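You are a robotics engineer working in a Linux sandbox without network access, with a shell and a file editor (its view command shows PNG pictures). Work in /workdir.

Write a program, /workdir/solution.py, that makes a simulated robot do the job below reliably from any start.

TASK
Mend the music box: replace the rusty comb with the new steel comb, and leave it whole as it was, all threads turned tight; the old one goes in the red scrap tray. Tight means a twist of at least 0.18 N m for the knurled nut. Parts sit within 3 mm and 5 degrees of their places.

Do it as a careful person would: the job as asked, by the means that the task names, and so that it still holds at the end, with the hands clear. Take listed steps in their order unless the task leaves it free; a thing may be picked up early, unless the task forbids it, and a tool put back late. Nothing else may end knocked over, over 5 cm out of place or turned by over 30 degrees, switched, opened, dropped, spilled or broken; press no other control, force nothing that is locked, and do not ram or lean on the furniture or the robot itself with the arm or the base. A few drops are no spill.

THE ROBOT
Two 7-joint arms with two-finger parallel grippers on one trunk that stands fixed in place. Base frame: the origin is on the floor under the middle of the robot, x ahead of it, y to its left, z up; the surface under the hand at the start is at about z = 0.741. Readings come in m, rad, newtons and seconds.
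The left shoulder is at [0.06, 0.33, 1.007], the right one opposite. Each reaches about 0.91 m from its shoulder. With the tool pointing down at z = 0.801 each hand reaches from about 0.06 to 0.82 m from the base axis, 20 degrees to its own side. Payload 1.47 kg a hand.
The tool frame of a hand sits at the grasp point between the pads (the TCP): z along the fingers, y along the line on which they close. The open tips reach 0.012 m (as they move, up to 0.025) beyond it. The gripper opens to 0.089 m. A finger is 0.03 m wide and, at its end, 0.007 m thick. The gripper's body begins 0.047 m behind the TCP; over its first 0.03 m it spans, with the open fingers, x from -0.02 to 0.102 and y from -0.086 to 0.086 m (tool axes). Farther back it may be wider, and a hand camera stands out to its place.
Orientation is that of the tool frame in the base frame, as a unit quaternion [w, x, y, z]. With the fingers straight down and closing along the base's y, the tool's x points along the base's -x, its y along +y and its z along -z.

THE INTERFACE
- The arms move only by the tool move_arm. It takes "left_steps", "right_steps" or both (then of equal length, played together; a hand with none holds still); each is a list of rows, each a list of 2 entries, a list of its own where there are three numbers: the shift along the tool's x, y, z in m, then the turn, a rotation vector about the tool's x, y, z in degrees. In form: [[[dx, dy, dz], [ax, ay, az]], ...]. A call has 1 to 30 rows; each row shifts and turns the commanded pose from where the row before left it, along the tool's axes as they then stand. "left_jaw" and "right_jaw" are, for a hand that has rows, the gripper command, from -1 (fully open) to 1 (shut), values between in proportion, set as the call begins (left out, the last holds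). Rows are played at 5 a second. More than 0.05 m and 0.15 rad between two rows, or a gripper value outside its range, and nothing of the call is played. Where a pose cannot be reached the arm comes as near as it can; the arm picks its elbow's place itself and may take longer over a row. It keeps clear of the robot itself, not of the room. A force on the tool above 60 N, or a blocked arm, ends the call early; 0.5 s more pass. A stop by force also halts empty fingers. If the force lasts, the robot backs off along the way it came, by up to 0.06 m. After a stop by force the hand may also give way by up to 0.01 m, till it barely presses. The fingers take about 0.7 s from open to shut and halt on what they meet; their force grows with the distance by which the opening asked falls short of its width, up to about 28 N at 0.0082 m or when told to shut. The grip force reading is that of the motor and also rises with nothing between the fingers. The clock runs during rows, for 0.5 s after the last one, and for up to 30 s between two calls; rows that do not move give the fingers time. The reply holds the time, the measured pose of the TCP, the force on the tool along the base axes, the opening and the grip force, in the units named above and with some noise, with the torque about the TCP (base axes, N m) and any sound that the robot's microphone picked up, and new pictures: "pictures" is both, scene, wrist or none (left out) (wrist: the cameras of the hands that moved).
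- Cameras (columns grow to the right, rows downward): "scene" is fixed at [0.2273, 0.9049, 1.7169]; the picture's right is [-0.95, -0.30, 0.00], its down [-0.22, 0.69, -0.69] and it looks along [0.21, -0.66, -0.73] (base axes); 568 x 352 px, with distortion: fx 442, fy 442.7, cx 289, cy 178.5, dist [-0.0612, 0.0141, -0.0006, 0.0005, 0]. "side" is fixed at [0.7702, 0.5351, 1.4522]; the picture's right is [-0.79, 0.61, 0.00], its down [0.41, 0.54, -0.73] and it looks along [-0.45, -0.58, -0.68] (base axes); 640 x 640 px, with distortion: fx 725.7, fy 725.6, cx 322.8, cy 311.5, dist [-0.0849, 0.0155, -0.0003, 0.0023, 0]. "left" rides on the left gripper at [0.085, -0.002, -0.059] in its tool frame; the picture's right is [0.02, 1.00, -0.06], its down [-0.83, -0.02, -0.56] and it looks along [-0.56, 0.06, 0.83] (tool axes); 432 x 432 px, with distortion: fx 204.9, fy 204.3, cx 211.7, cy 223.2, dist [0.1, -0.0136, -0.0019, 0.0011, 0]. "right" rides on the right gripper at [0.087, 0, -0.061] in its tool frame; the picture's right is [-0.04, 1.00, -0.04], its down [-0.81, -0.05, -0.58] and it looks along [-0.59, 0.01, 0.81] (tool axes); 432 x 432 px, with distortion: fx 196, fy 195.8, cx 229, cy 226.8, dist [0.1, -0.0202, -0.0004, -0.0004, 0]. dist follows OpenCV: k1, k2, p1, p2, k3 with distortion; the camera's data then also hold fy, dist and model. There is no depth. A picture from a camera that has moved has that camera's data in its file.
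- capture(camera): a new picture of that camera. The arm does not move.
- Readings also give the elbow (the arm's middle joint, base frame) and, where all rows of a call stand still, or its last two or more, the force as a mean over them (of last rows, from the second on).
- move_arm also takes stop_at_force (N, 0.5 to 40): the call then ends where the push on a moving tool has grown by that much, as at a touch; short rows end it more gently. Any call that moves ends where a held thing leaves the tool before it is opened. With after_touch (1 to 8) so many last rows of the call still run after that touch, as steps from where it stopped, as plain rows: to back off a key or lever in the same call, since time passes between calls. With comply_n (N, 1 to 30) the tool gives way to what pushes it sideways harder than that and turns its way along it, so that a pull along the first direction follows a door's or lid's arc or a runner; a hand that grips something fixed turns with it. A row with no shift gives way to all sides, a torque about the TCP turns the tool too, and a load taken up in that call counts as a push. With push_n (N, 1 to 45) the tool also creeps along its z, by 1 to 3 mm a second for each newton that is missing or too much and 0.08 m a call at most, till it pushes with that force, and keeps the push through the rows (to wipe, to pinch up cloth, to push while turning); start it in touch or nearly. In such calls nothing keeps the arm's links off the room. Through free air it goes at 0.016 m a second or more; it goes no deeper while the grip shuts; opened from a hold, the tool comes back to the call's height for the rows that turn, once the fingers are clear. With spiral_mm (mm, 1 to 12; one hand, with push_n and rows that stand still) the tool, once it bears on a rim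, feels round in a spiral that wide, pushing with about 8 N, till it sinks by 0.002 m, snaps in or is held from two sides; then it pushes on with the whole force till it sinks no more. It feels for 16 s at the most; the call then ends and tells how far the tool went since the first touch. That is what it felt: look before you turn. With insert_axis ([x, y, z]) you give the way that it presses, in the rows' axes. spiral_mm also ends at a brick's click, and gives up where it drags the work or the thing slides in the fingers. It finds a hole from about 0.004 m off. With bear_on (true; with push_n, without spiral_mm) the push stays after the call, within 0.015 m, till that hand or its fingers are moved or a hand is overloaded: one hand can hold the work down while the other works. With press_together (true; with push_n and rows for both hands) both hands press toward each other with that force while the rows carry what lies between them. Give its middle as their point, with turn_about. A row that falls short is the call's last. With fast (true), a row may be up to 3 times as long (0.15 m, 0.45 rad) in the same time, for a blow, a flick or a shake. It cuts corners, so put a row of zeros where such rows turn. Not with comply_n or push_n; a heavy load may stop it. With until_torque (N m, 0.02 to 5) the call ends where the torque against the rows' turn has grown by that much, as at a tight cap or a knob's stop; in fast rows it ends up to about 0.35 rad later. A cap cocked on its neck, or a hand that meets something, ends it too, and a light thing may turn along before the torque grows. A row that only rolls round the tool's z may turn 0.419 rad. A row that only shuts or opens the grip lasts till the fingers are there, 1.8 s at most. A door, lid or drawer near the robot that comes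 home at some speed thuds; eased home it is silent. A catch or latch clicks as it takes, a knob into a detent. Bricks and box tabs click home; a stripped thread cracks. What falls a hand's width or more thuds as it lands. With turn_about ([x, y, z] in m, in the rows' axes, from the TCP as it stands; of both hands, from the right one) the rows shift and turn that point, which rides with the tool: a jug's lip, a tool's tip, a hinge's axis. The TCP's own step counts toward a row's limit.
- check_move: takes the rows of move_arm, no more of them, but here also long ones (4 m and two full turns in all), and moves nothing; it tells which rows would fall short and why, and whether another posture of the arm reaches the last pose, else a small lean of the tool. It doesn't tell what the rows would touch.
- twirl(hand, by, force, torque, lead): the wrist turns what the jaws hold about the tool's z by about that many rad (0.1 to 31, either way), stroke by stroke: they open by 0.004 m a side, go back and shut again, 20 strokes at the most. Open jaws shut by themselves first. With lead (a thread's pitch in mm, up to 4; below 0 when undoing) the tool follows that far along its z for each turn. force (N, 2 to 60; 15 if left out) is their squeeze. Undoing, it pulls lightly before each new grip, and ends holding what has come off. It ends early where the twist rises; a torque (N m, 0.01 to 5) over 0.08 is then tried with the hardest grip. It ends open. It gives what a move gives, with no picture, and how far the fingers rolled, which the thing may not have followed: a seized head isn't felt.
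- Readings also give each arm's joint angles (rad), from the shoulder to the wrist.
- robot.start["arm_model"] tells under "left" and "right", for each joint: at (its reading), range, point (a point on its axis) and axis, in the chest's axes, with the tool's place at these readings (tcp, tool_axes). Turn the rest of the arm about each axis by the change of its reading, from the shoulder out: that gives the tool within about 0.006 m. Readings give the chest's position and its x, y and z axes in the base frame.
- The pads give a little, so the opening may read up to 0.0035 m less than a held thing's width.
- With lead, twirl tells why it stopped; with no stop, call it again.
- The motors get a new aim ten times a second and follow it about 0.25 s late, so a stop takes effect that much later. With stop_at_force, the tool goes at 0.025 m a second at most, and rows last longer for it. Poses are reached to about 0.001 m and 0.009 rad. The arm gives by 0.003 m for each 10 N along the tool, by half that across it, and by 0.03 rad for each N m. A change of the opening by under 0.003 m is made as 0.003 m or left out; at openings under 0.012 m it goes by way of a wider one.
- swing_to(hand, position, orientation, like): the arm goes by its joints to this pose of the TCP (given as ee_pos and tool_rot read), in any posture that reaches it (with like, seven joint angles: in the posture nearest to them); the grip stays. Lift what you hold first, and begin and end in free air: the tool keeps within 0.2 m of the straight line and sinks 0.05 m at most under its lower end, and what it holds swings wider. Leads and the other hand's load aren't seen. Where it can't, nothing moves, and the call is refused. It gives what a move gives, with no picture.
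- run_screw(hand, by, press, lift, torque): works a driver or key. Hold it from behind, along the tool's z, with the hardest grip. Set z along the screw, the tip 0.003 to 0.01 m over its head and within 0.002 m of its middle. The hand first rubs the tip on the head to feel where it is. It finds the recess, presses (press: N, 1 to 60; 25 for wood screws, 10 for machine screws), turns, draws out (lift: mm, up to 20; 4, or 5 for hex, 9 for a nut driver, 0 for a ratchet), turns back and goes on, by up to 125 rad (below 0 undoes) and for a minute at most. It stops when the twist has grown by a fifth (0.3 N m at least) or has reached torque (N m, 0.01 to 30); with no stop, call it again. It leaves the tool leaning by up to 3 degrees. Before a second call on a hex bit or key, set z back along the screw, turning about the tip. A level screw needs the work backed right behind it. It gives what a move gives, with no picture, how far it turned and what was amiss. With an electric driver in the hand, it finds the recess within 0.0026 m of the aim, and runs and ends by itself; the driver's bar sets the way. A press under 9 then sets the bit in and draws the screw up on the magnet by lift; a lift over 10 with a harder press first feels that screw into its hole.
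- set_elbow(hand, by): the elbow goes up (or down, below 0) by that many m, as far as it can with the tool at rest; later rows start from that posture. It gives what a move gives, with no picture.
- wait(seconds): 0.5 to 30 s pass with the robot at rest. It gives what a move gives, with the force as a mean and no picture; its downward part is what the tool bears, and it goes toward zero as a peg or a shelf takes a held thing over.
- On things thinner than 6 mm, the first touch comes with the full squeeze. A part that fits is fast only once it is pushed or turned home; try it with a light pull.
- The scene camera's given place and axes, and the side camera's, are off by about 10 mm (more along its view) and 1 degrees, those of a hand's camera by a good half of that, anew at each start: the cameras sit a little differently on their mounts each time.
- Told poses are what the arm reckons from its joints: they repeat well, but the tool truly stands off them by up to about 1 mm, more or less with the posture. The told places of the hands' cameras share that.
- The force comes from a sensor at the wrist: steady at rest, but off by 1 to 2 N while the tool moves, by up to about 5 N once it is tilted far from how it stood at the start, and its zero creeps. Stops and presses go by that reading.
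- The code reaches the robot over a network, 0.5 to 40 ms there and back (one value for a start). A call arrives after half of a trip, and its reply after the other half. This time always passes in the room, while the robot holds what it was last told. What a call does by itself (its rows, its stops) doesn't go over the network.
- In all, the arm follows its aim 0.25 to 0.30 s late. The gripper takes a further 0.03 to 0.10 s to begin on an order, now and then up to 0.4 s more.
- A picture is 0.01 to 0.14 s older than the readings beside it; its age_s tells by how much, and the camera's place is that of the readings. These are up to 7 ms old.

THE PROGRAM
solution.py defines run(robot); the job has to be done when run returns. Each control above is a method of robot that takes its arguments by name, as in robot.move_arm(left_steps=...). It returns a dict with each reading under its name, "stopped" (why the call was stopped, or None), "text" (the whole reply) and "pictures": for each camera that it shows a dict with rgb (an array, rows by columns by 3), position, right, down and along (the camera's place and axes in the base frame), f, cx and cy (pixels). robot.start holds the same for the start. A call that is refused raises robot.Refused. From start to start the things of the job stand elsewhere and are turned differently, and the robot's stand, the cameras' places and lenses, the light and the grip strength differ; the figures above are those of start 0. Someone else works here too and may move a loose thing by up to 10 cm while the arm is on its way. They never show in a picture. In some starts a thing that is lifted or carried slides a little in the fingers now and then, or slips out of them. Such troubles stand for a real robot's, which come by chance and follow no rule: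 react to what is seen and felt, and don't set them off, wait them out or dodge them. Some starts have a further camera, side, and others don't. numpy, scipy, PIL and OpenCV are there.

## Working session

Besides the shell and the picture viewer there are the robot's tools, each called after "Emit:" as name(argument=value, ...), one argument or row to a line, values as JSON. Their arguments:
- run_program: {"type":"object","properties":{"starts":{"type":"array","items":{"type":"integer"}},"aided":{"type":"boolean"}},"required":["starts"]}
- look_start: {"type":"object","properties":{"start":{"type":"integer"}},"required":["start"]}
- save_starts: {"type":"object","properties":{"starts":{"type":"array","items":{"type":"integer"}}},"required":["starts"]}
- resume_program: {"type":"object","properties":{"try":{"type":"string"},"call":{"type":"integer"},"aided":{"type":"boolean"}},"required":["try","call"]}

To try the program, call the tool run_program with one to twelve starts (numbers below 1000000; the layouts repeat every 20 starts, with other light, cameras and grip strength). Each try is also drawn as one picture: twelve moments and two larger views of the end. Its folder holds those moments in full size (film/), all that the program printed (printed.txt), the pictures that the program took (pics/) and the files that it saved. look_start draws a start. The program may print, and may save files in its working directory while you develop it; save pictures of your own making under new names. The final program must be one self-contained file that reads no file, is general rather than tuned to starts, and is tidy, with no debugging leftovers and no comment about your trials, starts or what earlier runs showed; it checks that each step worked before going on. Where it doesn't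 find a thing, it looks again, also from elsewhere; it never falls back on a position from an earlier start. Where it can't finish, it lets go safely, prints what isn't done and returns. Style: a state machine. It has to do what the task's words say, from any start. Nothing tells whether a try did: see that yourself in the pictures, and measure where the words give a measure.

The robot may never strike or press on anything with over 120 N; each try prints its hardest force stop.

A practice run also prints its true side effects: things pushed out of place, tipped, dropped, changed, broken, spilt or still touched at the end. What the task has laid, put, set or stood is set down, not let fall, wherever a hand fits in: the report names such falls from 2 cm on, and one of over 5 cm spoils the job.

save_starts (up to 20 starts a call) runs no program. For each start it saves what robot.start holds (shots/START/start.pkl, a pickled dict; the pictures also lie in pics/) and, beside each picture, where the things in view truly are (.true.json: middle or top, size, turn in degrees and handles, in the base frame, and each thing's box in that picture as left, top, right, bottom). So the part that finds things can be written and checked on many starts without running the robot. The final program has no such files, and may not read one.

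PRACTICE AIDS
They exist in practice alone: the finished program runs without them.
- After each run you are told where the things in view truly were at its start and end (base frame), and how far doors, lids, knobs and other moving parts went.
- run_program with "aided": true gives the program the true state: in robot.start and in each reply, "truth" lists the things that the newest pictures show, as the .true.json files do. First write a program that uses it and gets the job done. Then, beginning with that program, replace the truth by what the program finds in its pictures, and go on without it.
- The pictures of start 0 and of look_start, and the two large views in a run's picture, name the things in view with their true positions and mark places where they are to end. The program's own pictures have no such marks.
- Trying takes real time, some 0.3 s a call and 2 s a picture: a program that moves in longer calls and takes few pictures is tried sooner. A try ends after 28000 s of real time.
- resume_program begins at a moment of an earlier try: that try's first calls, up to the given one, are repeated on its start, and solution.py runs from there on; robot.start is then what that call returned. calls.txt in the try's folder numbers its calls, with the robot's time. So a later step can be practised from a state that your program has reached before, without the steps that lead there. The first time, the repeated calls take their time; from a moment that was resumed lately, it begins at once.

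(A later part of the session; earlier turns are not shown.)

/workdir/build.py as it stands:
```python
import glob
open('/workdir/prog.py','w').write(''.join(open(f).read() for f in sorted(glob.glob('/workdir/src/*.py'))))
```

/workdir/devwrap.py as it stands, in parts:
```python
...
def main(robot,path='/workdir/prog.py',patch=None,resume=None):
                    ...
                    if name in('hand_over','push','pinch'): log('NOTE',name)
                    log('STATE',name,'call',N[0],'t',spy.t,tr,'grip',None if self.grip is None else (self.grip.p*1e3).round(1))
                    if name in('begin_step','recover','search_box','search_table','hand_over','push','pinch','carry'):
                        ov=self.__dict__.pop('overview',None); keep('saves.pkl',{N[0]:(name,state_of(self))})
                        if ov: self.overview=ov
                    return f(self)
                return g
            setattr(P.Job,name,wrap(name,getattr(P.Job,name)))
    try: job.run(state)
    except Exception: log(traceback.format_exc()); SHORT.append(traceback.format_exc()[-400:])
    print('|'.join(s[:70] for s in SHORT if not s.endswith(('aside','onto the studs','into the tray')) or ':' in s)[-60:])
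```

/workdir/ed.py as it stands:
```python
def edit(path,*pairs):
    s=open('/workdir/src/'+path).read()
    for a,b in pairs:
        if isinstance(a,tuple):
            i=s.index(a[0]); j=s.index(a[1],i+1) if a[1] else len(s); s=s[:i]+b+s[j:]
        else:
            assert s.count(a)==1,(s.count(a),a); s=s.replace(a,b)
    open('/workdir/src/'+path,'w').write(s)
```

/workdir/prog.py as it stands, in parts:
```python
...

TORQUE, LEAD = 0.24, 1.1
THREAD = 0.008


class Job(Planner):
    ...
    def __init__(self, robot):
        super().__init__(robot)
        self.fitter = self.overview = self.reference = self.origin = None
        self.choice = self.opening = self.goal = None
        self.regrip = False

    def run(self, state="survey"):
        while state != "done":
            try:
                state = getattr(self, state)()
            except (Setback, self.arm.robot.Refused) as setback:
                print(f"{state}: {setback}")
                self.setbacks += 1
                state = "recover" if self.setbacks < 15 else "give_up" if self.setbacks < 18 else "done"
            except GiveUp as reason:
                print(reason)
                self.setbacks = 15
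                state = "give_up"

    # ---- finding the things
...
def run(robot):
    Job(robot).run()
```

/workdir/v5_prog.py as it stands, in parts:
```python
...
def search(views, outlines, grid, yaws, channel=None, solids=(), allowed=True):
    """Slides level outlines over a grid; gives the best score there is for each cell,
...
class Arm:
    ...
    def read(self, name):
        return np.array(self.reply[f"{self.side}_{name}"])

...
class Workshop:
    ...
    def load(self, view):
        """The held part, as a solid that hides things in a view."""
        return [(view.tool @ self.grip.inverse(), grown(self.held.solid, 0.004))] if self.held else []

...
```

```bash
cd /workdir && n=$(grep -n "isn't between" runs/037_start204/log.txt | cut -d: -f1); sed -n "$((n-22)),$((n+12))p" runs/037_start204/log.txt | cut -c1-230; grep -n "calib \|NOTE grope" runs/037_start204/log.txt | cut -c1-150
```

```text
   #262 1002.3 move_ l n5 {'left_jaw': -1.0} p [0.3689, 0.0375, 0.9366] F [0.0, 0.2, 0.3] T [-0.03, -0.02, 0.01] w 0.0889 j [ 0.1 -0.1  0.6 -0.3]  
   #263 1003.0 move_ l n1 {'pictures': 'wrist'} p [0.3689, 0.0376, 0.9364] F [-0.02, 0.18, 0.16] T [0.0, -0.01, 0.01] w 0.0889 j [ 0.1 -0.1  0.6 -0.3]  
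      view 263 aim [ 0.3687  0.0374  0.9366  2.1476 -0.0015  0.0022] err [ 0.2  0.2 -0.2  1.4 -1.   1.5] twist model 3.07 true 2.83
   #264 1006.5 move_ l n14 {'left_jaw': -1.0} p [0.3804, 0.0529, 0.9255] F [-0.1, 0.2, 0.2] T [-0.03, -0.03, 0.01] w 0.0889 j [ 0.2 -0.1  0.5 -1.6]  
   #265 1007.2 move_ l n1 {'pictures': 'wrist'} p [0.3804, 0.0529, 0.9256] F [-0.09, 0.3, 0.33] T [-0.03, -0.03, 0.0] w 0.0889 j [ 0.2 -0.1  0.5 -1.6]  
      view 265 aim [ 0.3804  0.0531  0.9259  0.9232 -0.0011 -0.0005] err [-0.  -0.2 -0.3  1.4 -2.5 -1.2] twist model 1.81 true 1.58
      calib [0.3686 0.0372 0.7366] 32.95 s 1.0376 e 0.84 h 0.00 [-0.0013  0.0001 -0.003   0.0001  0.0057  0.0006  0.0082]
STATE locate call 265 t 1007.2 [] grip [-0.9 -1.2 30. ]
   #266 1014.3 move_ l n30 {'left_jaw': -1.0} p [0.4136, 0.2317, 0.8838] F [0.0, 0.3, 0.4] T [-0.04, -0.02, 0.0] w 0.0889 j [-0.3 -0.3  0.6  0.9]  
   #267 1016.5 move_ l n8 {} p [0.4216, 0.2731, 0.8738] F [-0.2, 0.2, 0.5] T [-0.03, -0.05, 0.0] w 0.0889 j [-0.5 -0.3  0.6  1.5]  
   #268 1017.2 move_ l n1 {'pictures': 'wrist'} p [0.4215, 0.273, 0.8738] F [-0.16, 0.27, 0.37] T [-0.03, -0.04, 0.0] w 0.0889 j [-0.5 -0.3  0.6  1.5]  
      view 268 aim [ 0.4214  0.2732  0.8745  4.6183 -0.0009 -0.0008] err [ 0.1 -0.2 -0.7 -2.2 -0.6 -0.5] twist model 5.02 true 4.60
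   #269 1019.0 move_ l n6 {'left_jaw': 0.26569823990375196} p [0.4256, 0.3232, 0.8101] F [-0.1, 0.3, 0.1] T [-0.03, -0.04, 0.01] w 0.0327 j [-0.6 -0.1  0.6  1.4]  
   #270 1019.8 move_ l n1 {'pictures': 'wrist'} p [0.4256, 0.323, 0.8102] F [0.04, 0.29, 0.21] T [-0.03, -0.02, 0.0] w 0.0327 j [-0.6 -0.1  0.6  1.4]  
      view 270 aim [ 0.4257  0.3231  0.8102  4.6174 -0.0017  0.0001] err [-0.1 -0.1  0.  -1.3 -1.1  0.1] twist model 4.89 true 4.59
      fit [268, 270] n89 h2 [0.4261 0.3236 0.7367] yaw 174.5 tilt 0.0 d [0.3 0.6 1.2] e 0.73 h 1.00
STATE grasp call 270 t 1019.8 [] grip [-0.9 -1.2 30. ]
   #271 1020.7 move_ l n1 {} p [0.4267, 0.3243, 0.8114] F [0.0, 0.3, 0.3] T [-0.03, -0.02, 0.01] w 0.0327 j [-0.6 -0.1  0.6  1.4]  
   #272 1021.5 move_ l n1 {} p [0.4255, 0.323, 0.8113] F [-0.1, 0.4, 0.1] T [-0.05, -0.02, -0.01] w 0.0327 j [-0.6 -0.1  0.6  1.5]  
   #273 1022.3 move_ l n1 {} p [0.4266, 0.3242, 0.8112] F [-0.3, 0.4, 0.1] T [-0.04, -0.06, 0.01] w 0.0327 j [-0.6 -0.1  0.6  1.4]  
   #274 1025.2 move_ l n12 {'stop_at_force': 5} p [0.4265, 0.3242, 0.7674] F [-0.3, 0.4, 0.4] T [-0.05, -0.06, 0.01] w 0.0327 j [-0.6  0.1  0.6  1.6]  
   #275 1026.8 move_ l n4 {'left_jaw': 1.0} p [0.4264, 0.3242, 0.7674] F [-0.12, 0.45, 0.35] T [-0.02, -0.06, 0.01] w 0.0 j [-0.6  0.1  0.6  1.6]  
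SAY grasp: the steel comb isn't between the fingers
STATE recover call 275 t 1026.8 [] grip [-0.9 -1.2 30. ]
   #276 1028.0 move_ r n3 {'right_jaw': -1.0} p [0.3003, -0.42, 1.036] F [-0.17, -0.17, 0.31] T [0.01, -0.07, 0.02] w 0.0889 j [-0.3 -0.8 -0.1 -2.5]  
   #277 1029.0 move_ l n2 {} p [0.4264, 0.3242, 0.7674] F [-0.12, 0.46, 0.33] T [-0.03, -0.04, 0.01] w 0.0 j [-0.6  0.1  0.6  1.6]  
   #278 1030.3 move_ l n3 {'left_jaw': 0.8202247191011236} p [0.4264, 0.3242, 0.7674] F [-0.12, 0.43, 0.34] T [-0.05, -0.06, 0.01] w 0.008 j [-0.6  0.1  0.6  1.6]  
   #279 1033.9 move_ l n15 {} p [0.4262, 0.3238, 0.8972] F [-0.4, 0.4, 0.1] T [-0.04, -0.09, 0.01] w 0.008 j [-0.5 -0.3  0.5  1.3]  
STATE search_table call 279 t 1033.9 [] grip [-0.9 -1.2 30. ]
   #280 1035.7 move_ l n6 {'left_jaw': -1.0} p [0.4046, 0.2752, 0.9063] F [0.0, 0.5, 0.3] T [-0.06, -0.01, 0.0] w 0.0889 j [-0.5 -0.4  0.6  1.4]  
   #281 1036.5 move_ l n1 {'pictures': 'wrist'} p [0.4047, 0.2754, 0.9063] F [0.0, 0.5, 0.24] T [-0.08, -0.04, 0.01] w 0.0889 j [-0.5 -0.4  0.6  1.4]  
      view 281 aim [ 0.4046  0.2753  0.9064  4.617   0.0008 -0.0009] err [ 0.1  0.1 -0.1  0.6  0.5 -0.6] twist model 5.04 true 4.55
      fit [281] n89 h2 [0.5142 0.2844 0.736 ] yaw -167.0 tilt 0.0 d [ 1.7 -0.  -0.6] e 0.72 h 1.00
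      fit [281] n89 h2 [0.5084 0.308  0.737 ] yaw -167.1 tilt 0.0 d [ 1.9 -0.4  0.3] e 0.54 h 0.15
STATE prepare call 281 t 1036.5 [] grip [-0.9 -1.2 30. ]
34:      calib [0.3694 0.0371 0.7385] 33.45 s 1.0376 e 0.83 h 0.92 [-0.0014  0.0011 -0.0046  0.0001  0.0057  0.0006  0.0082]
67:      calib [0.3699 0.0368 0.7366] 33.35 s 1.0376 e 0.83 h 0.00 [-0.0013  0.0001 -0.003   0.0001  0.0057  0.0006  0.0082]
168:      calib [0.3687 0.0372 0.7366] 33.05 s 1.0376 e 0.82 h 0.00 [-0.0013  0.0001 -0.003   0.0001  0.0057  0.0006  0.0082]
249:      calib [0.3685 0.0372 0.7366] 32.94 s 1.0376 e 0.84 h 0.00 [-0.0013  0.0001 -0.003   0.0001  0.0057  0.0006  0.0082]
313:      calib [0.3685 0.0371 0.7366] 32.97 s 1.0376 e 0.84 h 0.00 [-0.0013  0.0001 -0.003   0.0001  0.0057  0.0006  0.0082]
337:      calib [0.3676 0.0373 0.7366] 33.06 s 1.0376 e 0.81 h 0.00 [-0.      0.002  -0.0035  0.0036 -0.0021 -0.0122  0.0048]
404:      calib [0.3684 0.0374 0.7366] 32.93 s 1.0376 e 0.84 h 0.00 [-0.0013  0.0001 -0.003   0.0001  0.0057  0.0006  0.0082]
432:      calib [0.3686 0.0372 0.7366] 32.95 s 1.0376 e 0.84 h 0.00 [-0.0013  0.0001 -0.003   0.0001  0.0057  0.0006  0.0082]
479:      calib [0.3685 0.0373 0.7366] 32.92 s 1.0376 e 0.85 h 0.00 [-0.0013  0.0001 -0.003   0.0001  0.0057  0.0006  0.0082]
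531:NOTE grope True 4
570:      calib [0.3684 0.0373 0.7366] 32.93 s 1.0376 e 0.84 h 0.00 [-0.0013  0.0001 -0.003   0.0001  0.0057  0.0006  0.0082]
639:NOTE grope True 13
684:      calib [0.3685 0.0373 0.7366] 32.92 s 1.0376 e 0.85 h 0.00 [-0.0013  0.0001 -0.003   0.0001  0.0057  0.0006  0.0082]
728:NOTE grope True 1
772:      calib [0.3684 0.0375 0.7366] 32.88 s 1.0376 e 0.84 h 0.00 [-0.0013  0.0001 -0.003   0.0001  0.0057  0.0006  0.0082]
```

```bash
cd /workdir && sed -n '505,540p;590,650p' runs/037_start204/log.txt | grep -v "n1 {} " | cut -c1-175
```

```text
   #306 1091.0 move_ l n30 {} p [0.4123, 0.0676, 0.8674] F [0.2, 0.1, -2.4] T [-0.02, 0.03, -0.02] w 0.0182 j [-0.   0.   0.6  0.3]  
   #307 1093.0 move_ l n7 {} p [0.3861, 0.0112, 0.8675] F [-0.1, 0.3, -2.1] T [-0.04, -0.02, 0.0] w 0.0182 j [-0.   0.1  0.8 -0.1]  
STATE put_on call 307 t 1093.0 [] grip [ 0.4 -0.3 28.9]
   #308 1093.8 move_ l n1 {'pictures': 'wrist'} p [0.3861, 0.0115, 0.8674] F [-0.08, 0.27, -2.3] T [-0.03, -0.03, 0.01] w 0.0182 j [-0.   0.1  0.8 -0.1]  
      view 308 aim [ 0.3857  0.0116  0.868   2.1478  0.0042 -0.0037] err [ 0.4 -0.1 -0.6  2.1  1.9 -1.8] twist model 3.08 true 3.03
      fit [308] n170 h0 [0.3686 0.0385 0.7366] yaw 32.5 tilt 0.0 d [0.1 1.2 0. ] e 0.57 h 0.00
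   #309 1095.0 move_ l n3 {} p [0.3695, 0.0375, 0.8685] F [0.1, 0.1, -2.3] T [0.0, 0.01, -0.01] w 0.0182 j [-0.1 -0.   0.8 -0.2]  
   #310 1095.8 move_ l n1 {'pictures': 'wrist'} p [0.3696, 0.0371, 0.8685] F [-0.01, 0.23, -2.29] T [-0.02, 0.01, -0.01] w 0.0182 j [-0.1 -0.   0.8 -0.2]  
      view 310 aim [ 0.3693  0.0374  0.8686  2.1478  0.0047 -0.0054] err [ 0.3 -0.3 -0.1  2.1  1.4 -0.2] twist model 3.08 true 2.91
      fit [310] n89 h2 [0.3693 0.0374 0.8386] yaw 33.3 tilt 0.2 d [ 0.2  0.1 -1. ] e 0.89 h 1.00
      fit [310] n89 h2 [0.3693 0.0374 0.8386] yaw 33.3 tilt 0.2 d [0.2 0.1 0. ] e 0.89 h 1.00
   #312 1097.8 move_ l n3 {} p [0.3687, 0.037, 0.8609] F [-0.12, 0.17, -2.09] T [0.0, -0.04, 0.01] w 0.0182 j [-0.1  0.   0.8 -0.2]  
   #313 1099.6 move_ l n29 {'stop_at_force': 6} p [0.3686, 0.0368, 0.8554] F [-0.3, 0.1, -2.2] T [-0.02, -0.03, 0.01] w 0.0182 j [-0.1  0.   0.8 -0.2] stopped in row 6 (left h
   #314 1100.4 move_ l n1 {'pictures': 'wrist'} p [0.3688, 0.0368, 0.8556] F [-0.04, 0.16, -2.36] T [0.03, -0.02, 0.01] w 0.0182 j [-0.1  0.   0.8 -0.2]  
      view 314 aim [ 0.3688  0.037   0.8554  2.1429  0.0034 -0.0048] err [ 0.  -0.2  0.2 -1.9  1.8  2. ] twist model 3.07 true 2.93
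      fit [314] n89 h2 [0.3683 0.0372 0.826 ] yaw 32.8 tilt 0.2 d [-0.1  0.2  0.3] e 0.92 h 1.00
      fit [314] n89 h2 [0.3684 0.0372 0.826 ] yaw 32.8 tilt 0.2 d [-0.   0.1  0.1] e 0.92 h 1.00
   #315 1101.7 move_ l n3 {} p [0.3689, 0.0369, 0.8553] F [-3.0, 3.3, 4.4] T [-0.11, -0.04, -0.02] w 0.0182 j [-0.1  0.   0.8 -0.2]  
   #316 1102.8 move_ l n3 {} p [0.3688, 0.037, 0.8552] F [-3.08, 3.16, 4.79] T [-0.08, -0.05, -0.02] w 0.0182 j [-0.1  0.   0.8 -0.2]  
   #317 1103.8 move_ l n2 {} p [0.3691, 0.0372, 0.8551] F [-4.1, 2.7, 5.4] T [0.11, 0.16, 0.02] w 0.0182 j [-0.1  0.   0.8 -0.2]  
   #318 1105.0 move_ l n3 {} p [0.3691, 0.0372, 0.8551] F [-4.8, 3.63, 5.76] T [-0.12, -0.03, -0.02] w 0.0182 j [-0.1  0.   0.8 -0.2]  
   #319 1106.0 move_ l n2 {} p [0.3692, 0.0375, 0.8549] F [-1.3, -2.0, 1.8] T [0.04, 0.05, 0.08] w 0.0182 j [-0.1  0.   0.8 -0.2]  
   #320 1107.1 move_ l n3 {} p [0.3691, 0.0376, 0.8547] F [-0.88, -2.1, 2.03] T [0.01, 0.04, 0.08] w 0.0182 j [-0.1  0.   0.8 -0.2]  
   #321 1108.9 move_ l n2 {} p [0.3686, 0.0382, 0.8527] F [-0.6, 0.3, -2.3] T [-0.05, 0.01, 0.03] w 0.0182 j [-0.1  0.   0.8 -0.2]  
   #322 1110.9 move_ l n3 {} p [0.3686, 0.0381, 0.8528] F [-0.86, 0.07, -2.32] T [-0.05, 0.02, 0.02] w 0.0182 j [-0.1  0.   0.8 -0.2]  
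NOTE grope True 4
   #323 1112.0 move_ l n3 {} p [0.3686, 0.0381, 0.8528] F [-0.87, 0.04, -2.35] T [-0.05, -0.03, 0.02] w 0.0182 j [-0.1  0.   0.8 -0.2]  
   #325 1118.2 move_ l n24 {'stop_at_force': 6} p [0.3684, 0.0379, 0.8205] F [-0.1, 0.1, -2.1] T [-0.02, 0.0, 0.01] w 0.0182 j [-0.   0.1  0.8 -0.1] stopped in row 24 (left ha
   #326 1119.4 move_ l n3 {} p [0.3686, 0.0377, 0.8207] F [-0.03, 0.17, -2.11] T [-0.02, -0.02, 0.01] w 0.0182 j [-0.   0.1  0.8 -0.1]  
   #328 1121.5 move_ l n3 {'left_jaw': 0.35558588035319005} p [0.3686, 0.0377, 0.8207] F [-0.08, 0.13, -0.16] T [0.01, -0.02, 0.02] w 0.0281 j [-0.   0.1  0.8 -0.1]  
   #329 1123.5 move_ l n7 {} p [0.3682, 0.0382, 0.8704] F [-0.2, 0.1, 0.1] T [0.01, -0.04, 0.01] w 0.0281 j [-0.  -0.   0.8 -0.3]  
STATE check_seat call 329 t 1123.5 [] grip [ 0.1 -0.4 29.6]
   #330 1124.5 move_ l n2 {'left_jaw': 0.7303370786516854} p [0.3692, 0.0372, 0.8734] F [-0.2, 0.2, 0.1] T [-0.02, -0.05, 0.0] w 0.0122 j [-0.1 -0.   0.8 -0.2]  
STATE carry call 358 t 1176.0 [] grip [-0.  -1.1 25.8]
   #359 1176.8 move_ l n1 {'pictures': 'wrist'} p [0.3245, -0.1316, 0.777] F [-0.11, 0.11, -1.53] T [0.02, -0.03, 0.0] w 0.0182 j [ 0.1  0.9  1.1 -0.1]  
      view 359 aim [ 0.3251 -0.1319  0.7777  1.3639  0.      0.    ] err [-0.6  0.3 -0.7  2.8  3.1  2.5] twist model 2.52 true 3.02
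      fit [359] n60 h2 [ 0.3247 -0.1299  0.7506] yaw -11.5 tilt 0.1 d [-0.   0.6 -0.6] e 0.80 h 1.00
      fit [359] n60 h2 [ 0.3246 -0.1302  0.7508] yaw -11.5 tilt 0.1 d [-0.   0.3  0.2] e 0.81 h 1.00
   #360 1184.0 move_ l n30 {} p [0.3838, 0.0118, 0.8647] F [-0.5, -0.1, -1.5] T [0.03, -0.08, 0.01] w 0.0182 j [-0.6  0.5  1.4  0.2]  
STATE put_on call 361 t 1184.8 [] grip [ 0.1 -1.4 26.2]
   #362 1185.5 move_ l n1 {'pictures': 'wrist'} p [0.384, 0.012, 0.8658] F [-0.12, -0.01, -1.34] T [-0.01, -0.04, 0.01] w 0.0182 j [-0.6  0.5  1.4  0.2]  
      view 362 aim [0.3843 0.0121 0.8659 2.1407 0.0007 0.0018] err [-0.3 -0.1 -0.1 -0.7  0.3 -0.1] twist model 3.07 true 3.38
      fit [362] n170 h0 [0.3677 0.038  0.7366] yaw 32.8 tilt 0.0 d [-0.7  0.7  0. ] e 0.60 h 0.00
   #363 1186.9 move_ l n3 {} p [0.3688, 0.0363, 0.8653] F [0.0, 0.0, -1.7] T [0.01, -0.01, 0.03] w 0.0182 j [-0.8  0.5  1.6  0.2]  
   #364 1187.7 move_ l n1 {'pictures': 'wrist'} p [0.3687, 0.0365, 0.8655] F [0.05, 0.03, -1.47] T [0.0, -0.02, 0.03] w 0.0182 j [-0.8  0.5  1.6  0.2]  
      view 364 aim [0.369  0.0363 0.8656 2.1434 0.0007 0.0019] err [-0.3  0.2 -0.1  5.6  0.3 -0.1] twist model 3.07 true 3.36
      fit [364] n60 h2 [0.3668 0.0379 0.8388] yaw 32.7 tilt 0.0 d [-1.   0.3 -0.5] e 0.83 h 0.72
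      fit [364] n60 h2 [0.3672 0.0375 0.8391] yaw 32.7 tilt 0.0 d [-0.7 -0.2  0.4] e 0.86 h 0.71
   #366 1189.8 move_ l n3 {} p [0.3696, 0.0362, 0.8572] F [-0.12, 0.1, -1.3] T [-0.04, -0.03, 0.02] w 0.0182 j [-0.7  0.5  1.5  0.2]  
   #367 1191.6 move_ l n21 {'stop_at_force': 6} p [0.3706, 0.036, 0.8515] F [-0.6, 0.7, 0.5] T [-0.04, -0.06, 0.0] w 0.0182 j [-0.7  0.5  1.5  0.2] stopped in row 7 (left hand
   #368 1192.4 move_ l n1 {'pictures': 'wrist'} p [0.3707, 0.036, 0.8515] F [-0.38, 0.19, 0.29] T [-0.01, -0.03, 0.01] w 0.0182 j [-0.7  0.5  1.5  0.2]  
      view 368 aim [0.3697 0.0361 0.8515 2.1542 0.0006 0.0019] err [ 1.  -0.1 -0.   1.9  0.4 -0.1] twist model 3.08 true 3.38
      fit [368] n60 h2 [0.3695 0.0372 0.8251] yaw 33.6 tilt 0.0 d [ 0.4  0.2 -0. ] e 0.86 h 0.90
      fit [368] n60 h2 [0.3695 0.0372 0.8251] yaw 33.6 tilt 0.0 d [ 0.3  0.2 -0. ] e 0.87 h 0.90
   #369 1193.7 move_ l n3 {} p [0.3705, 0.0355, 0.8515] F [-1.3, 2.0, 6.0] T [-0.15, -0.1, -0.02] w 0.0182 j [-0.7  0.5  1.5  0.2]  
   #370 1194.9 move_ l n3 {} p [0.3705, 0.0355, 0.8513] F [-0.66, 0.8, 5.36] T [0.07, 0.08, 0.03] w 0.0182 j [-0.7  0.5  1.5  0.2]  
   #371 1195.8 move_ l n2 {} p [0.3706, 0.0356, 0.8513] F [0.0, 0.3, 4.7] T [-0.1, -0.01, 0.02] w 0.0182 j [-0.7  0.5  1.5  0.2]  
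   #372 1197.0 move_ l n3 {} p [0.3706, 0.0356, 0.8513] F [-0.38, 0.83, 5.25] T [-0.08, -0.14, 0.03] w 0.0182 j [-0.7  0.5  1.5  0.2]  
   #373 1198.0 move_ l n2 {} p [0.3707, 0.0359, 0.8516] F [-0.7, -0.1, 4.7] T [-0.03, -0.05, 0.02] w 0.0182 j [-0.7  0.5  1.5  0.2]  
   #374 1199.1 move_ l n3 {} p [0.3708, 0.036, 0.8516] F [-0.89, 0.9, 5.47] T [-0.14, -0.1, 0.02] w 0.0182 j [-0.7  0.5  1.5  0.2]  
   #375 1200.1 move_ l n2 {} p [0.3704, 0.0364, 0.8516] F [1.0, -1.1, 3.3] T [0.13, 0.05, 0.02] w 0.0182 j [-0.7  0.5  1.5  0.2]  
   #376 1201.3 move_ l n3 {} p [0.3703, 0.0364, 0.8515] F [-0.16, 1.05, 5.36] T [-0.11, -0.17, 0.03] w 0.0182 j [-0.7  0.5  1.5  0.2]  
   #377 1202.2 move_ l n2 {} p [0.3697, 0.0361, 0.8515] F [0.9, 1.2, 6.4] T [-0.07, -0.03, -0.01] w 0.0182 j [-0.7  0.5  1.5  0.2]  
   #378 1203.4 move_ l n3 {} p [0.3694, 0.0359, 0.8515] F [0.03, 1.6, 5.54] T [-0.17, -0.18, 0.04] w 0.0182 j [-0.7  0.5  1.5  0.2]  
   #379 1204.4 move_ l n2 {} p [0.37, 0.0343, 0.8515] F [-0.8, 2.5, 6.4] T [-0.11, -0.11, 0.06] w 0.0182 j [-0.7  0.5  1.5  0.2]  
   #380 1205.6 move_ l n3 {} p [0.3699, 0.0342, 0.8515] F [-0.74, 1.79, 6.0] T [0.11, 0.04, 0.02] w 0.0182 j [-0.7  0.5  1.5  0.2]  
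   #381 1206.5 move_ l n2 {} p [0.3703, 0.0344, 0.8515] F [-2.7, 1.7, 6.2] T [-0.16, -0.1, -0.03] w 0.0182 j [-0.7  0.5  1.5  0.2]  
   #382 1207.7 move_ l n3 {} p [0.3704, 0.0348, 0.8514] F [-2.08, 1.15, 6.12] T [0.19, 0.08, 0.03] w 0.0182 j [-0.7  0.5  1.5  0.2]  
   #383 1208.9 move_ l n3 {} p [0.372, 0.035, 0.8514] F [-2.4, 0.5, 6.1] T [-0.19, -0.08, -0.05] w 0.0182 j [-0.7  0.5  1.5  0.2]  
   #384 1210.0 move_ l n3 {} p [0.3723, 0.0353, 0.8514] F [-2.29, 1.0, 6.55] T [0.16, 0.06, 0.05] w 0.0182 j [-0.7  0.5  1.5  0.2]  
   #385 1211.0 move_ l n2 {} p [0.3726, 0.0365, 0.8515] F [-1.1, 0.3, 5.8] T [-0.2, -0.13, -0.02] w 0.0182 j [-0.7  0.5  1.5  0.2]  
   #386 1212.2 move_ l n3 {} p [0.3726, 0.037, 0.8515] F [-1.29, 1.02, 6.02] T [-0.16, -0.11, -0.01] w 0.0182 j [-0.7  0.5  1.5  0.2]  
   #387 1213.1 move_ l n2 {} p [0.3717, 0.0376, 0.8513] F [-0.3, 1.9, 5.6] T [-0.16, -0.17, 0.05] w 0.0182 j [-0.7  0.5  1.5  0.2]  
   #388 1214.3 move_ l n3 {} p [0.3714, 0.0378, 0.8513] F [-0.36, 1.49, 5.88] T [-0.14, -0.15, 0.03] w 0.0182 j [-0.7  0.5  1.5  0.2]  
   #389 1215.2 move_ l n2 {} p [0.3704, 0.0375, 0.8512] F [-0.4, 3.6, 7.0] T [-0.21, -0.15, 0.08] w 0.0182 j [-0.7  0.5  1.5  0.2]  
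   #390 1216.4 move_ l n3 {} p [0.37, 0.0375, 0.8512] F [-0.08, 1.75, 6.04] T [-0.18, -0.13, 0.03] w 0.0182 j [-0.7  0.5  1.5  0.2]  
   #391 1217.4 move_ l n2 {} p [0.3697, 0.0374, 0.8512] F [1.3, 1.8, 5.5] T [-0.15, -0.19, 0.09] w 0.0182 j [-0.7  0.5  1.5  0.2]  
   #392 1218.5 move_ l n3 {} p [0.3697, 0.0374, 0.8512] F [1.28, 1.7, 5.46] T [-0.13, -0.17, 0.09] w 0.0182 j [-0.7  0.5  1.5  0.2]  
   #393 1219.5 move_ l n2 {} p [0.3696, 0.037, 0.8512] F [0.7, 3.1, 6.9] T [0.04, -0.09, 0.03] w 0.0182 j [-0.7  0.5  1.5  0.2]  
   #394 1220.7 move_ l n3 {} p [0.3678, 0.0366, 0.8493] F [0.59, 1.44, 1.02] T [-0.01, -0.06, -0.03] w 0.0182 j [-0.7  0.5  1.5  0.2]  
NOTE grope True 13
   #395 1221.8 move_ l n3 {} p [0.3678, 0.0365, 0.8493] F [1.28, 1.64, -2.03] T [-0.02, -0.09, -0.06] w 0.0182 j [-0.7  0.5  1.5  0.2]  
   #397 1226.4 move_ l n16 {'stop_at_force': 6} p [0.3676, 0.0367, 0.8285] F [-0.7, 1.3, 2.7] T [-0.11, -0.16, 0.02] w 0.0182 j [-0.6  0.5  1.4  0.3]  
   #398 1227.5 move_ l n3 {} p [0.3677, 0.0366, 0.8285] F [-0.52, 0.91, 3.01] T [0.16, 0.05, 0.01] w 0.0182 j [-0.6  0.5  1.4  0.3]  
   #400 1230.5 move_ l n3 {'left_jaw': 0.35558588035319005} p [0.3676, 0.0368, 0.8285] F [-0.13, 0.35, 0.35] T [-0.03, -0.02, 0.0] w 0.0293 j [-0.6  0.5  1.4  0.3]  
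   #401 1232.5 move_ l n7 {} p [0.3679, 0.0369, 0.8768] F [0.0, -0.1, 0.1] T [0.03, -0.03, 0.01] w 0.0293 j [-0.8  0.5  1.6  0.2]  
STATE check_seat call 401 t 1232.5 [] grip [ 0.4 -1.6 26.4]
   #402 1233.5 move_ l n2 {'left_jaw': 0.7303370786516854} p [0.3689, 0.0367, 0.8829] F [0.0, 0.1, -0.1] T [-0.01, -0.02, 0.01] w 0.0122 j [-0.8  0.5  1.7  0.2]  
   #403 1234.2 move_ l n1 {'pictures': 'wrist'} p [0.3689, 0.0368, 0.8828] F [-0.13, 0.12, 0.11] T [0.0, -0.01, 0.01] w 0.0122 j [-0.8  0.5  1.7  0.2]  
      view 403 aim [0.3687 0.0369 0.883  2.1476 0.     0.    ] err [ 0.2 -0.1 -0.2  1.4  0.   0. ] twist model 3.07 true 3.34
```

```bash
cd /workdir && ls shots | tr '\n' ' '; python3 - <<'EOF'
import json,glob,collections
c=collections.Counter()
for d in glob.glob('shots/*'):
    seen={}
    for f in glob.glob(d+'/pics/*.true.json'):
        j=json.load(open(f)); j=j if isinstance(j,list) else j.get('things',j)
        for t in j: seen[t['name']]=t
    t=seen.get('steel comb'); c[t and t.get('tilt')]+=1
print(c); print(t)
EOF
grep -h "STATE prepare" runs/0[123]*/log.txt | head -0; python3 - <<'EOF'
import glob,re,collections
c=collections.Counter(); S=set()
for f in glob.glob('/workdir/runs/*/log.txt'):
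    txt=open(f).read(); m=re.search(r'SAY steel comb onto the studs\nSTATE prepare call \d+ t [\d.]+ \[\(\[.*?\], \S+, (\d+)\)',txt)
    s=re.search(r'start(\d+)',f)[1]
    if m and s not in S: c[m[1]]+=1; S.add(s)
print(c)
EOF
```

```text
0 1 10 11 12 13 14 15 16 17 18 19 2 3 4 5 6 7 8 9 Counter({0: 20})
{'name': 'steel comb', 'centre': [0.541, 0.128, 0.748], 'size': [0.11, 0.051, 0.012], 'yaw': 25.0, 'tilt': 0, 'foot_top_z': [0.742, 0.754], 'box': [148, 178, 198, 230]}
Counter({'0': 52})
```

Emit:
save_starts(
  starts=[700000,700021,700042,700063,700084,700105,700126,700147,700168,700189,700210,700231,700252,700273,700294,700315,700336,700357,700378,700399],
)

```text
shots/700000: start.pkl, pics/000_scene.true.json, pics/000_right.true.json, pics/000_left.true.json, pics/000_side.true.json
shots/700021: start.pkl, pics/000_scene.true.json, pics/000_right.true.json, pics/000_left.true.json, pics/000_side.true.json
shots/700042: start.pkl, pics/000_scene.true.json, pics/000_right.true.json, pics/000_left.true.json, pics/000_side.true.json
shots/700063: start.pkl, pics/000_scene.true.json, pics/000_right.true.json, pics/000_left.true.json, pics/000_side.true.json
shots/700084: start.pkl, pics/000_scene.true.json, pics/000_right.true.json, pics/000_left.true.json, pics/000_side.true.json
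shots/700105: start.pkl, pics/000_scene.true.json, pics/000_right.true.json, pics/000_left.true.json, pics/000_side.true.json
shots/700126: start.pkl, pics/000_scene.true.json, pics/000_right.true.json, pics/000_left.true.json, pics/000_side.true.json
shots/700147: start.pkl, pics/000_scene.true.json, pics/000_right.true.json, pics/000_left.true.json, pics/000_side.true.json
shots/700168: start.pkl, pics/000_scene.true.json, pics/000_right.true.json, pics/000_left.true.json, pics/000_side.true.json
shots/700189: start.pkl, pics/000_scene.true.json, pics/000_right.true.json, pics/000_left.true.json, pics/000_side.true.json
shots/700210: start.pkl, pics/000_scene.true.json, pics/000_right.true.json, pics/000_left.true.json, pics/000_side.true.json
shots/700231: start.pkl, pics/000_scene.true.json, pics/000_right.true.json, pics/000_left.true.json, pics/000_side.true.json
shots/700252: start.pkl, pics/000_scene.true.json, pics/000_right.true.json, pics/000_left.true.json, pics/000_side.true.json
shots/700273: start.pkl, pics/000_scene.true.json, pics/000_right.true.json, pics/000_left.true.json, pics/000_side.true.json
shots/700294: start.pkl, pics/000_scene.true.json, pics/000_right.true.json, pics/000_left.true.json, pics/000_side.true.json
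shots/700315: start.pkl, pics/000_scene.true.json, pics/000_right.true.json, pics/000_left.true.json, pics/000_side.true.json
shots/700336: start.pkl, pics/000_scene.true.json, pics/000_right.true.json, pics/000_left.true.json, pics/000_side.true.json
shots/700357: start.pkl, pics/000_scene.true.json, pics/000_right.true.json, pics/000_left.true.json, pics/000_side.true.json
shots/700378: start.pkl, pics/000_scene.true.json, pics/000_right.true.json, pics/000_left.true.json, pics/000_side.true.json
shots/700399: start.pkl, pics/000_scene.true.json, pics/000_right.true.json, pics/000_left.true.json, pics/000_side.true.json
```

Emit:
save_starts(
  starts=[31000,31001,31002,31003,31004,31005,31006,31007,31008,31009,31010,31011,31012,31013,31014,31015,31016,31017,31018,31019],
)

```text
shots/31000: start.pkl, pics/000_scene.true.json, pics/000_right.true.json, pics/000_left.true.json, pics/000_side.true.json
shots/31001: start.pkl, pics/000_scene.true.json, pics/000_right.true.json, pics/000_left.true.json, pics/000_side.true.json
shots/31002: start.pkl, pics/000_scene.true.json, pics/000_right.true.json, pics/000_left.true.json, pics/000_side.true.json
shots/31003: start.pkl, pics/000_scene.true.json, pics/000_right.true.json, pics/000_left.true.json, pics/000_side.true.json
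shots/31004: start.pkl, pics/000_scene.true.json, pics/000_right.true.json, pics/000_left.true.json, pics/000_side.true.json
shots/31005: start.pkl, pics/000_scene.true.json, pics/000_right.true.json, pics/000_left.true.json, pics/000_side.true.json
shots/31006: start.pkl, pics/000_scene.true.json, pics/000_right.true.json, pics/000_left.true.json, pics/000_side.true.json
shots/31007: start.pkl, pics/000_scene.true.json, pics/000_right.true.json, pics/000_left.true.json, pics/000_side.true.json
shots/31008: start.pkl, pics/000_scene.true.json, pics/000_right.true.json, pics/000_left.true.json, pics/000_side.true.json
shots/31009: start.pkl, pics/000_scene.true.json, pics/000_right.true.json, pics/000_left.true.json, pics/000_side.true.json
shots/31010: start.pkl, pics/000_scene.true.json, pics/000_right.true.json, pics/000_left.true.json, pics/000_side.true.json
shots/31011: start.pkl, pics/000_scene.true.json, pics/000_right.true.json, pics/000_left.true.json, pics/000_side.true.json
shots/31012: start.pkl, pics/000_scene.true.json, pics/000_right.true.json, pics/000_left.true.json, pics/000_side.true.json
shots/31013: start.pkl, pics/000_scene.true.json, pics/000_right.true.json, pics/000_left.true.json, pics/000_side.true.json
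shots/31014: start.pkl, pics/000_scene.true.json, pics/000_right.true.json, pics/000_left.true.json, pics/000_side.true.json
shots/31015: start.pkl, pics/000_scene.true.json, pics/000_right.true.json, pics/000_left.true.json, pics/000_side.true.json
shots/31016: start.pkl, pics/000_scene.true.json, pics/000_right.true.json, pics/000_left.true.json, pics/000_side.true.json
shots/31017: start.pkl, pics/000_scene.true.json, pics/000_right.true.json, pics/000_left.true.json, pics/000_side.true.json
shots/31018: start.pkl, pics/000_scene.true.json, pics/000_right.true.json, pics/000_left.true.json, pics/000_side.true.json
shots/31019: start.pkl, pics/000_scene.true.json, pics/000_right.true.json, pics/000_left.true.json, pics/000_side.true.json
```

```bash
cd /workdir && python3 - <<'EOF'
import json,glob,collections
c=collections.Counter(); L=collections.defaultdict(list)
for d in glob.glob('shots/*'):
    seen={}
    for f in glob.glob(d+'/pics/*.true.json'):
        j=json.load(open(f)); j=j if isinstance(j,list) else j.get('things',j)
        for t in j: seen[t['name']]=t
    t=seen.get('steel comb'); c[t and t.get('tilt')]+=1
    b=seen['cylinder music box']
    L[int(d[6:])%20].append((t['centre'][:2],t['yaw'],b['centre'][:2],b['size'][0]))
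print(c)
for k in (0,1,2,7): print(k,L[k])
EOF
```

```text
Counter({0: 60})
0 [([0.318, 0.243], -75.0, [0.435, 0.052], 0.276), ([0.318, 0.243], -75.0, [0.435, 0.052], 0.276), ([0.318, 0.243], -75.0, [0.435, 0.052], 0.276)]
1 [([0.541, 0.128], 25.0, [0.357, 0.003], 0.26), ([0.541, 0.128], 25.0, [0.357, 0.003], 0.26), ([0.541, 0.128], 25.0, [0.357, 0.003], 0.26)]
2 [([0.526, 0.273], 34.0, [0.547, -0.005], 0.246), ([0.526, 0.273], 34.0, [0.547, -0.004], 0.246), ([0.526, 0.273], 34.0, [0.547, -0.004], 0.246)]
7 [([0.596, 0.231], -72.0, [0.442, 0.107], 0.268), ([0.596, 0.231], -72.0, [0.442, 0.107], 0.268), ([0.596, 0.231], -72.0, [0.442, 0.107], 0.268)]
```

```bash
cd /workdir && cat > /tmp/e1.py <<'EOF'
import sys; sys.path.insert(0,'/workdir')
from ed import edit
edit('e_job.py',
('''TORQUE, LEAD = 0.24, 1.1
THREAD = 0.008
''','''TORQUE = 0.24       # N m, a margin above what counts as tight
LEAD = 1.1          # mm for each turn of a nut
THREAD = 0.008      # m that a nut runs down its stud
PATIENCE = 15       # setbacks in one step
'''),
('''        self.fitter = self.overview''','''        self.state = "survey"
        self.fitter = self.overview'''),
('''    def run(self, state="survey"):
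        while state != "done":
            try:
                state = getattr(self, state)()
            except (Setback, self.arm.robot.Refused) as setback:
                print(f"{state}: {setback}")
                self.setbacks += 1
                state = "recover" if self.setbacks < 15 else "give_up" if self.setbacks < 18 else "done"
            except GiveUp as reason:
                print(reason)
                self.setbacks = 15
                state = "give_up"
''','''    def run(self):
        while self.state != "done":
            try:
                self.state = getattr(self, self.state)()
            except GiveUp as reason:
                print(reason)
                self.setbacks, self.state = PATIENCE, "give_up"
            except (Setback, self.arm.robot.Refused, ValueError, IndexError, cv2.error) as setback:
                print(f"{self.state}: {setback}")
                self.setbacks += 1
                if self.state == "give_up" and self.setbacks > PATIENCE + 6:
                    return
                self.state = "recover" if self.setbacks < PATIENCE else "give_up"
'''))
EOF
python3 /tmp/e1.py && python3 build.py && sed -i 's/try: job.run(state)/try: job.state=state; job.run()/' devwrap.py && python3 - <<'EOF'
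import ast,re,collections
src=open('/workdir/prog.py').read(); tree=ast.parse(src)
words=collections.Counter(re.findall(r'[A-Za-z_]\w*',src))
for n in ast.walk(tree):
    if isinstance(n,(ast.FunctionDef,ast.ClassDef)) and words[n.name]<2 and not n.name.startswith('__'): print('unused def',n.name)
    if isinstance(n,ast.FunctionDef):
        st={x.id for x in ast.walk(n) if isinstance(x,ast.Name) and isinstance(x.ctx,ast.Store)}|{a.arg for a in n.args.args}
        ld={x.id for x in ast.walk(n) if isinstance(x,ast.Name) and isinstance(x.ctx,ast.Load)}
        u=st-ld-{'_','self'}
        if u: print('unused local',n.name,u)
at_st={x.attr for x in ast.walk(tree) if isinstance(x,ast.Attribute) and isinstance(x.ctx,ast.Store)}
at_ld={x.attr for x in ast.walk(tree) if isinstance(x,ast.Attribute) and isinstance(x.ctx,ast.Load)}
print('unread attrs',at_st-at_ld)
for n in tree.body:
    if isinstance(n,ast.Assign):
        for x in ast.walk(n.targets[0]):
            if isinstance(x,ast.Name) and words[x.id]<2: print('unused const',x.id)
print(max(map(len,src.split('\n'))), src.count('\n'))
print([l for l in src.split('\n') if '#' in l and not l.strip().startswith('# ---')])
EOF
grep -n "truth\|open(\|pickle\|start" prog.py | grep -v "start,\|start)\|start =\|start\[\|start\.\| start +\|(start" 
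```

```text
unread attrs set()
120 2212
['# Metres, for a box of nominal size; box and parts share one scale, measured at the start.', "# The box's frame is on the table midway between the studs, x toward the cylinder.", "# A part's frame is at the middle of its underside (the comb's: of its spine), y along it.", "# An aim is the tool's x, y, z, its yaw, and its lean from straight down (a turn about x and y).", 'TORQUE = 0.24       # N m, a margin above what counts as tight', 'LEAD = 1.1          # mm for each turn of a nut', 'THREAD = 0.008      # m that a nut runs down its stud', 'PATIENCE = 15       # setbacks in one step']
740:        self.reply = robot.start
1238:            change = goal - start
1612:        """The shortest push after which the part can be gripped: where the fingers start and end."""
```

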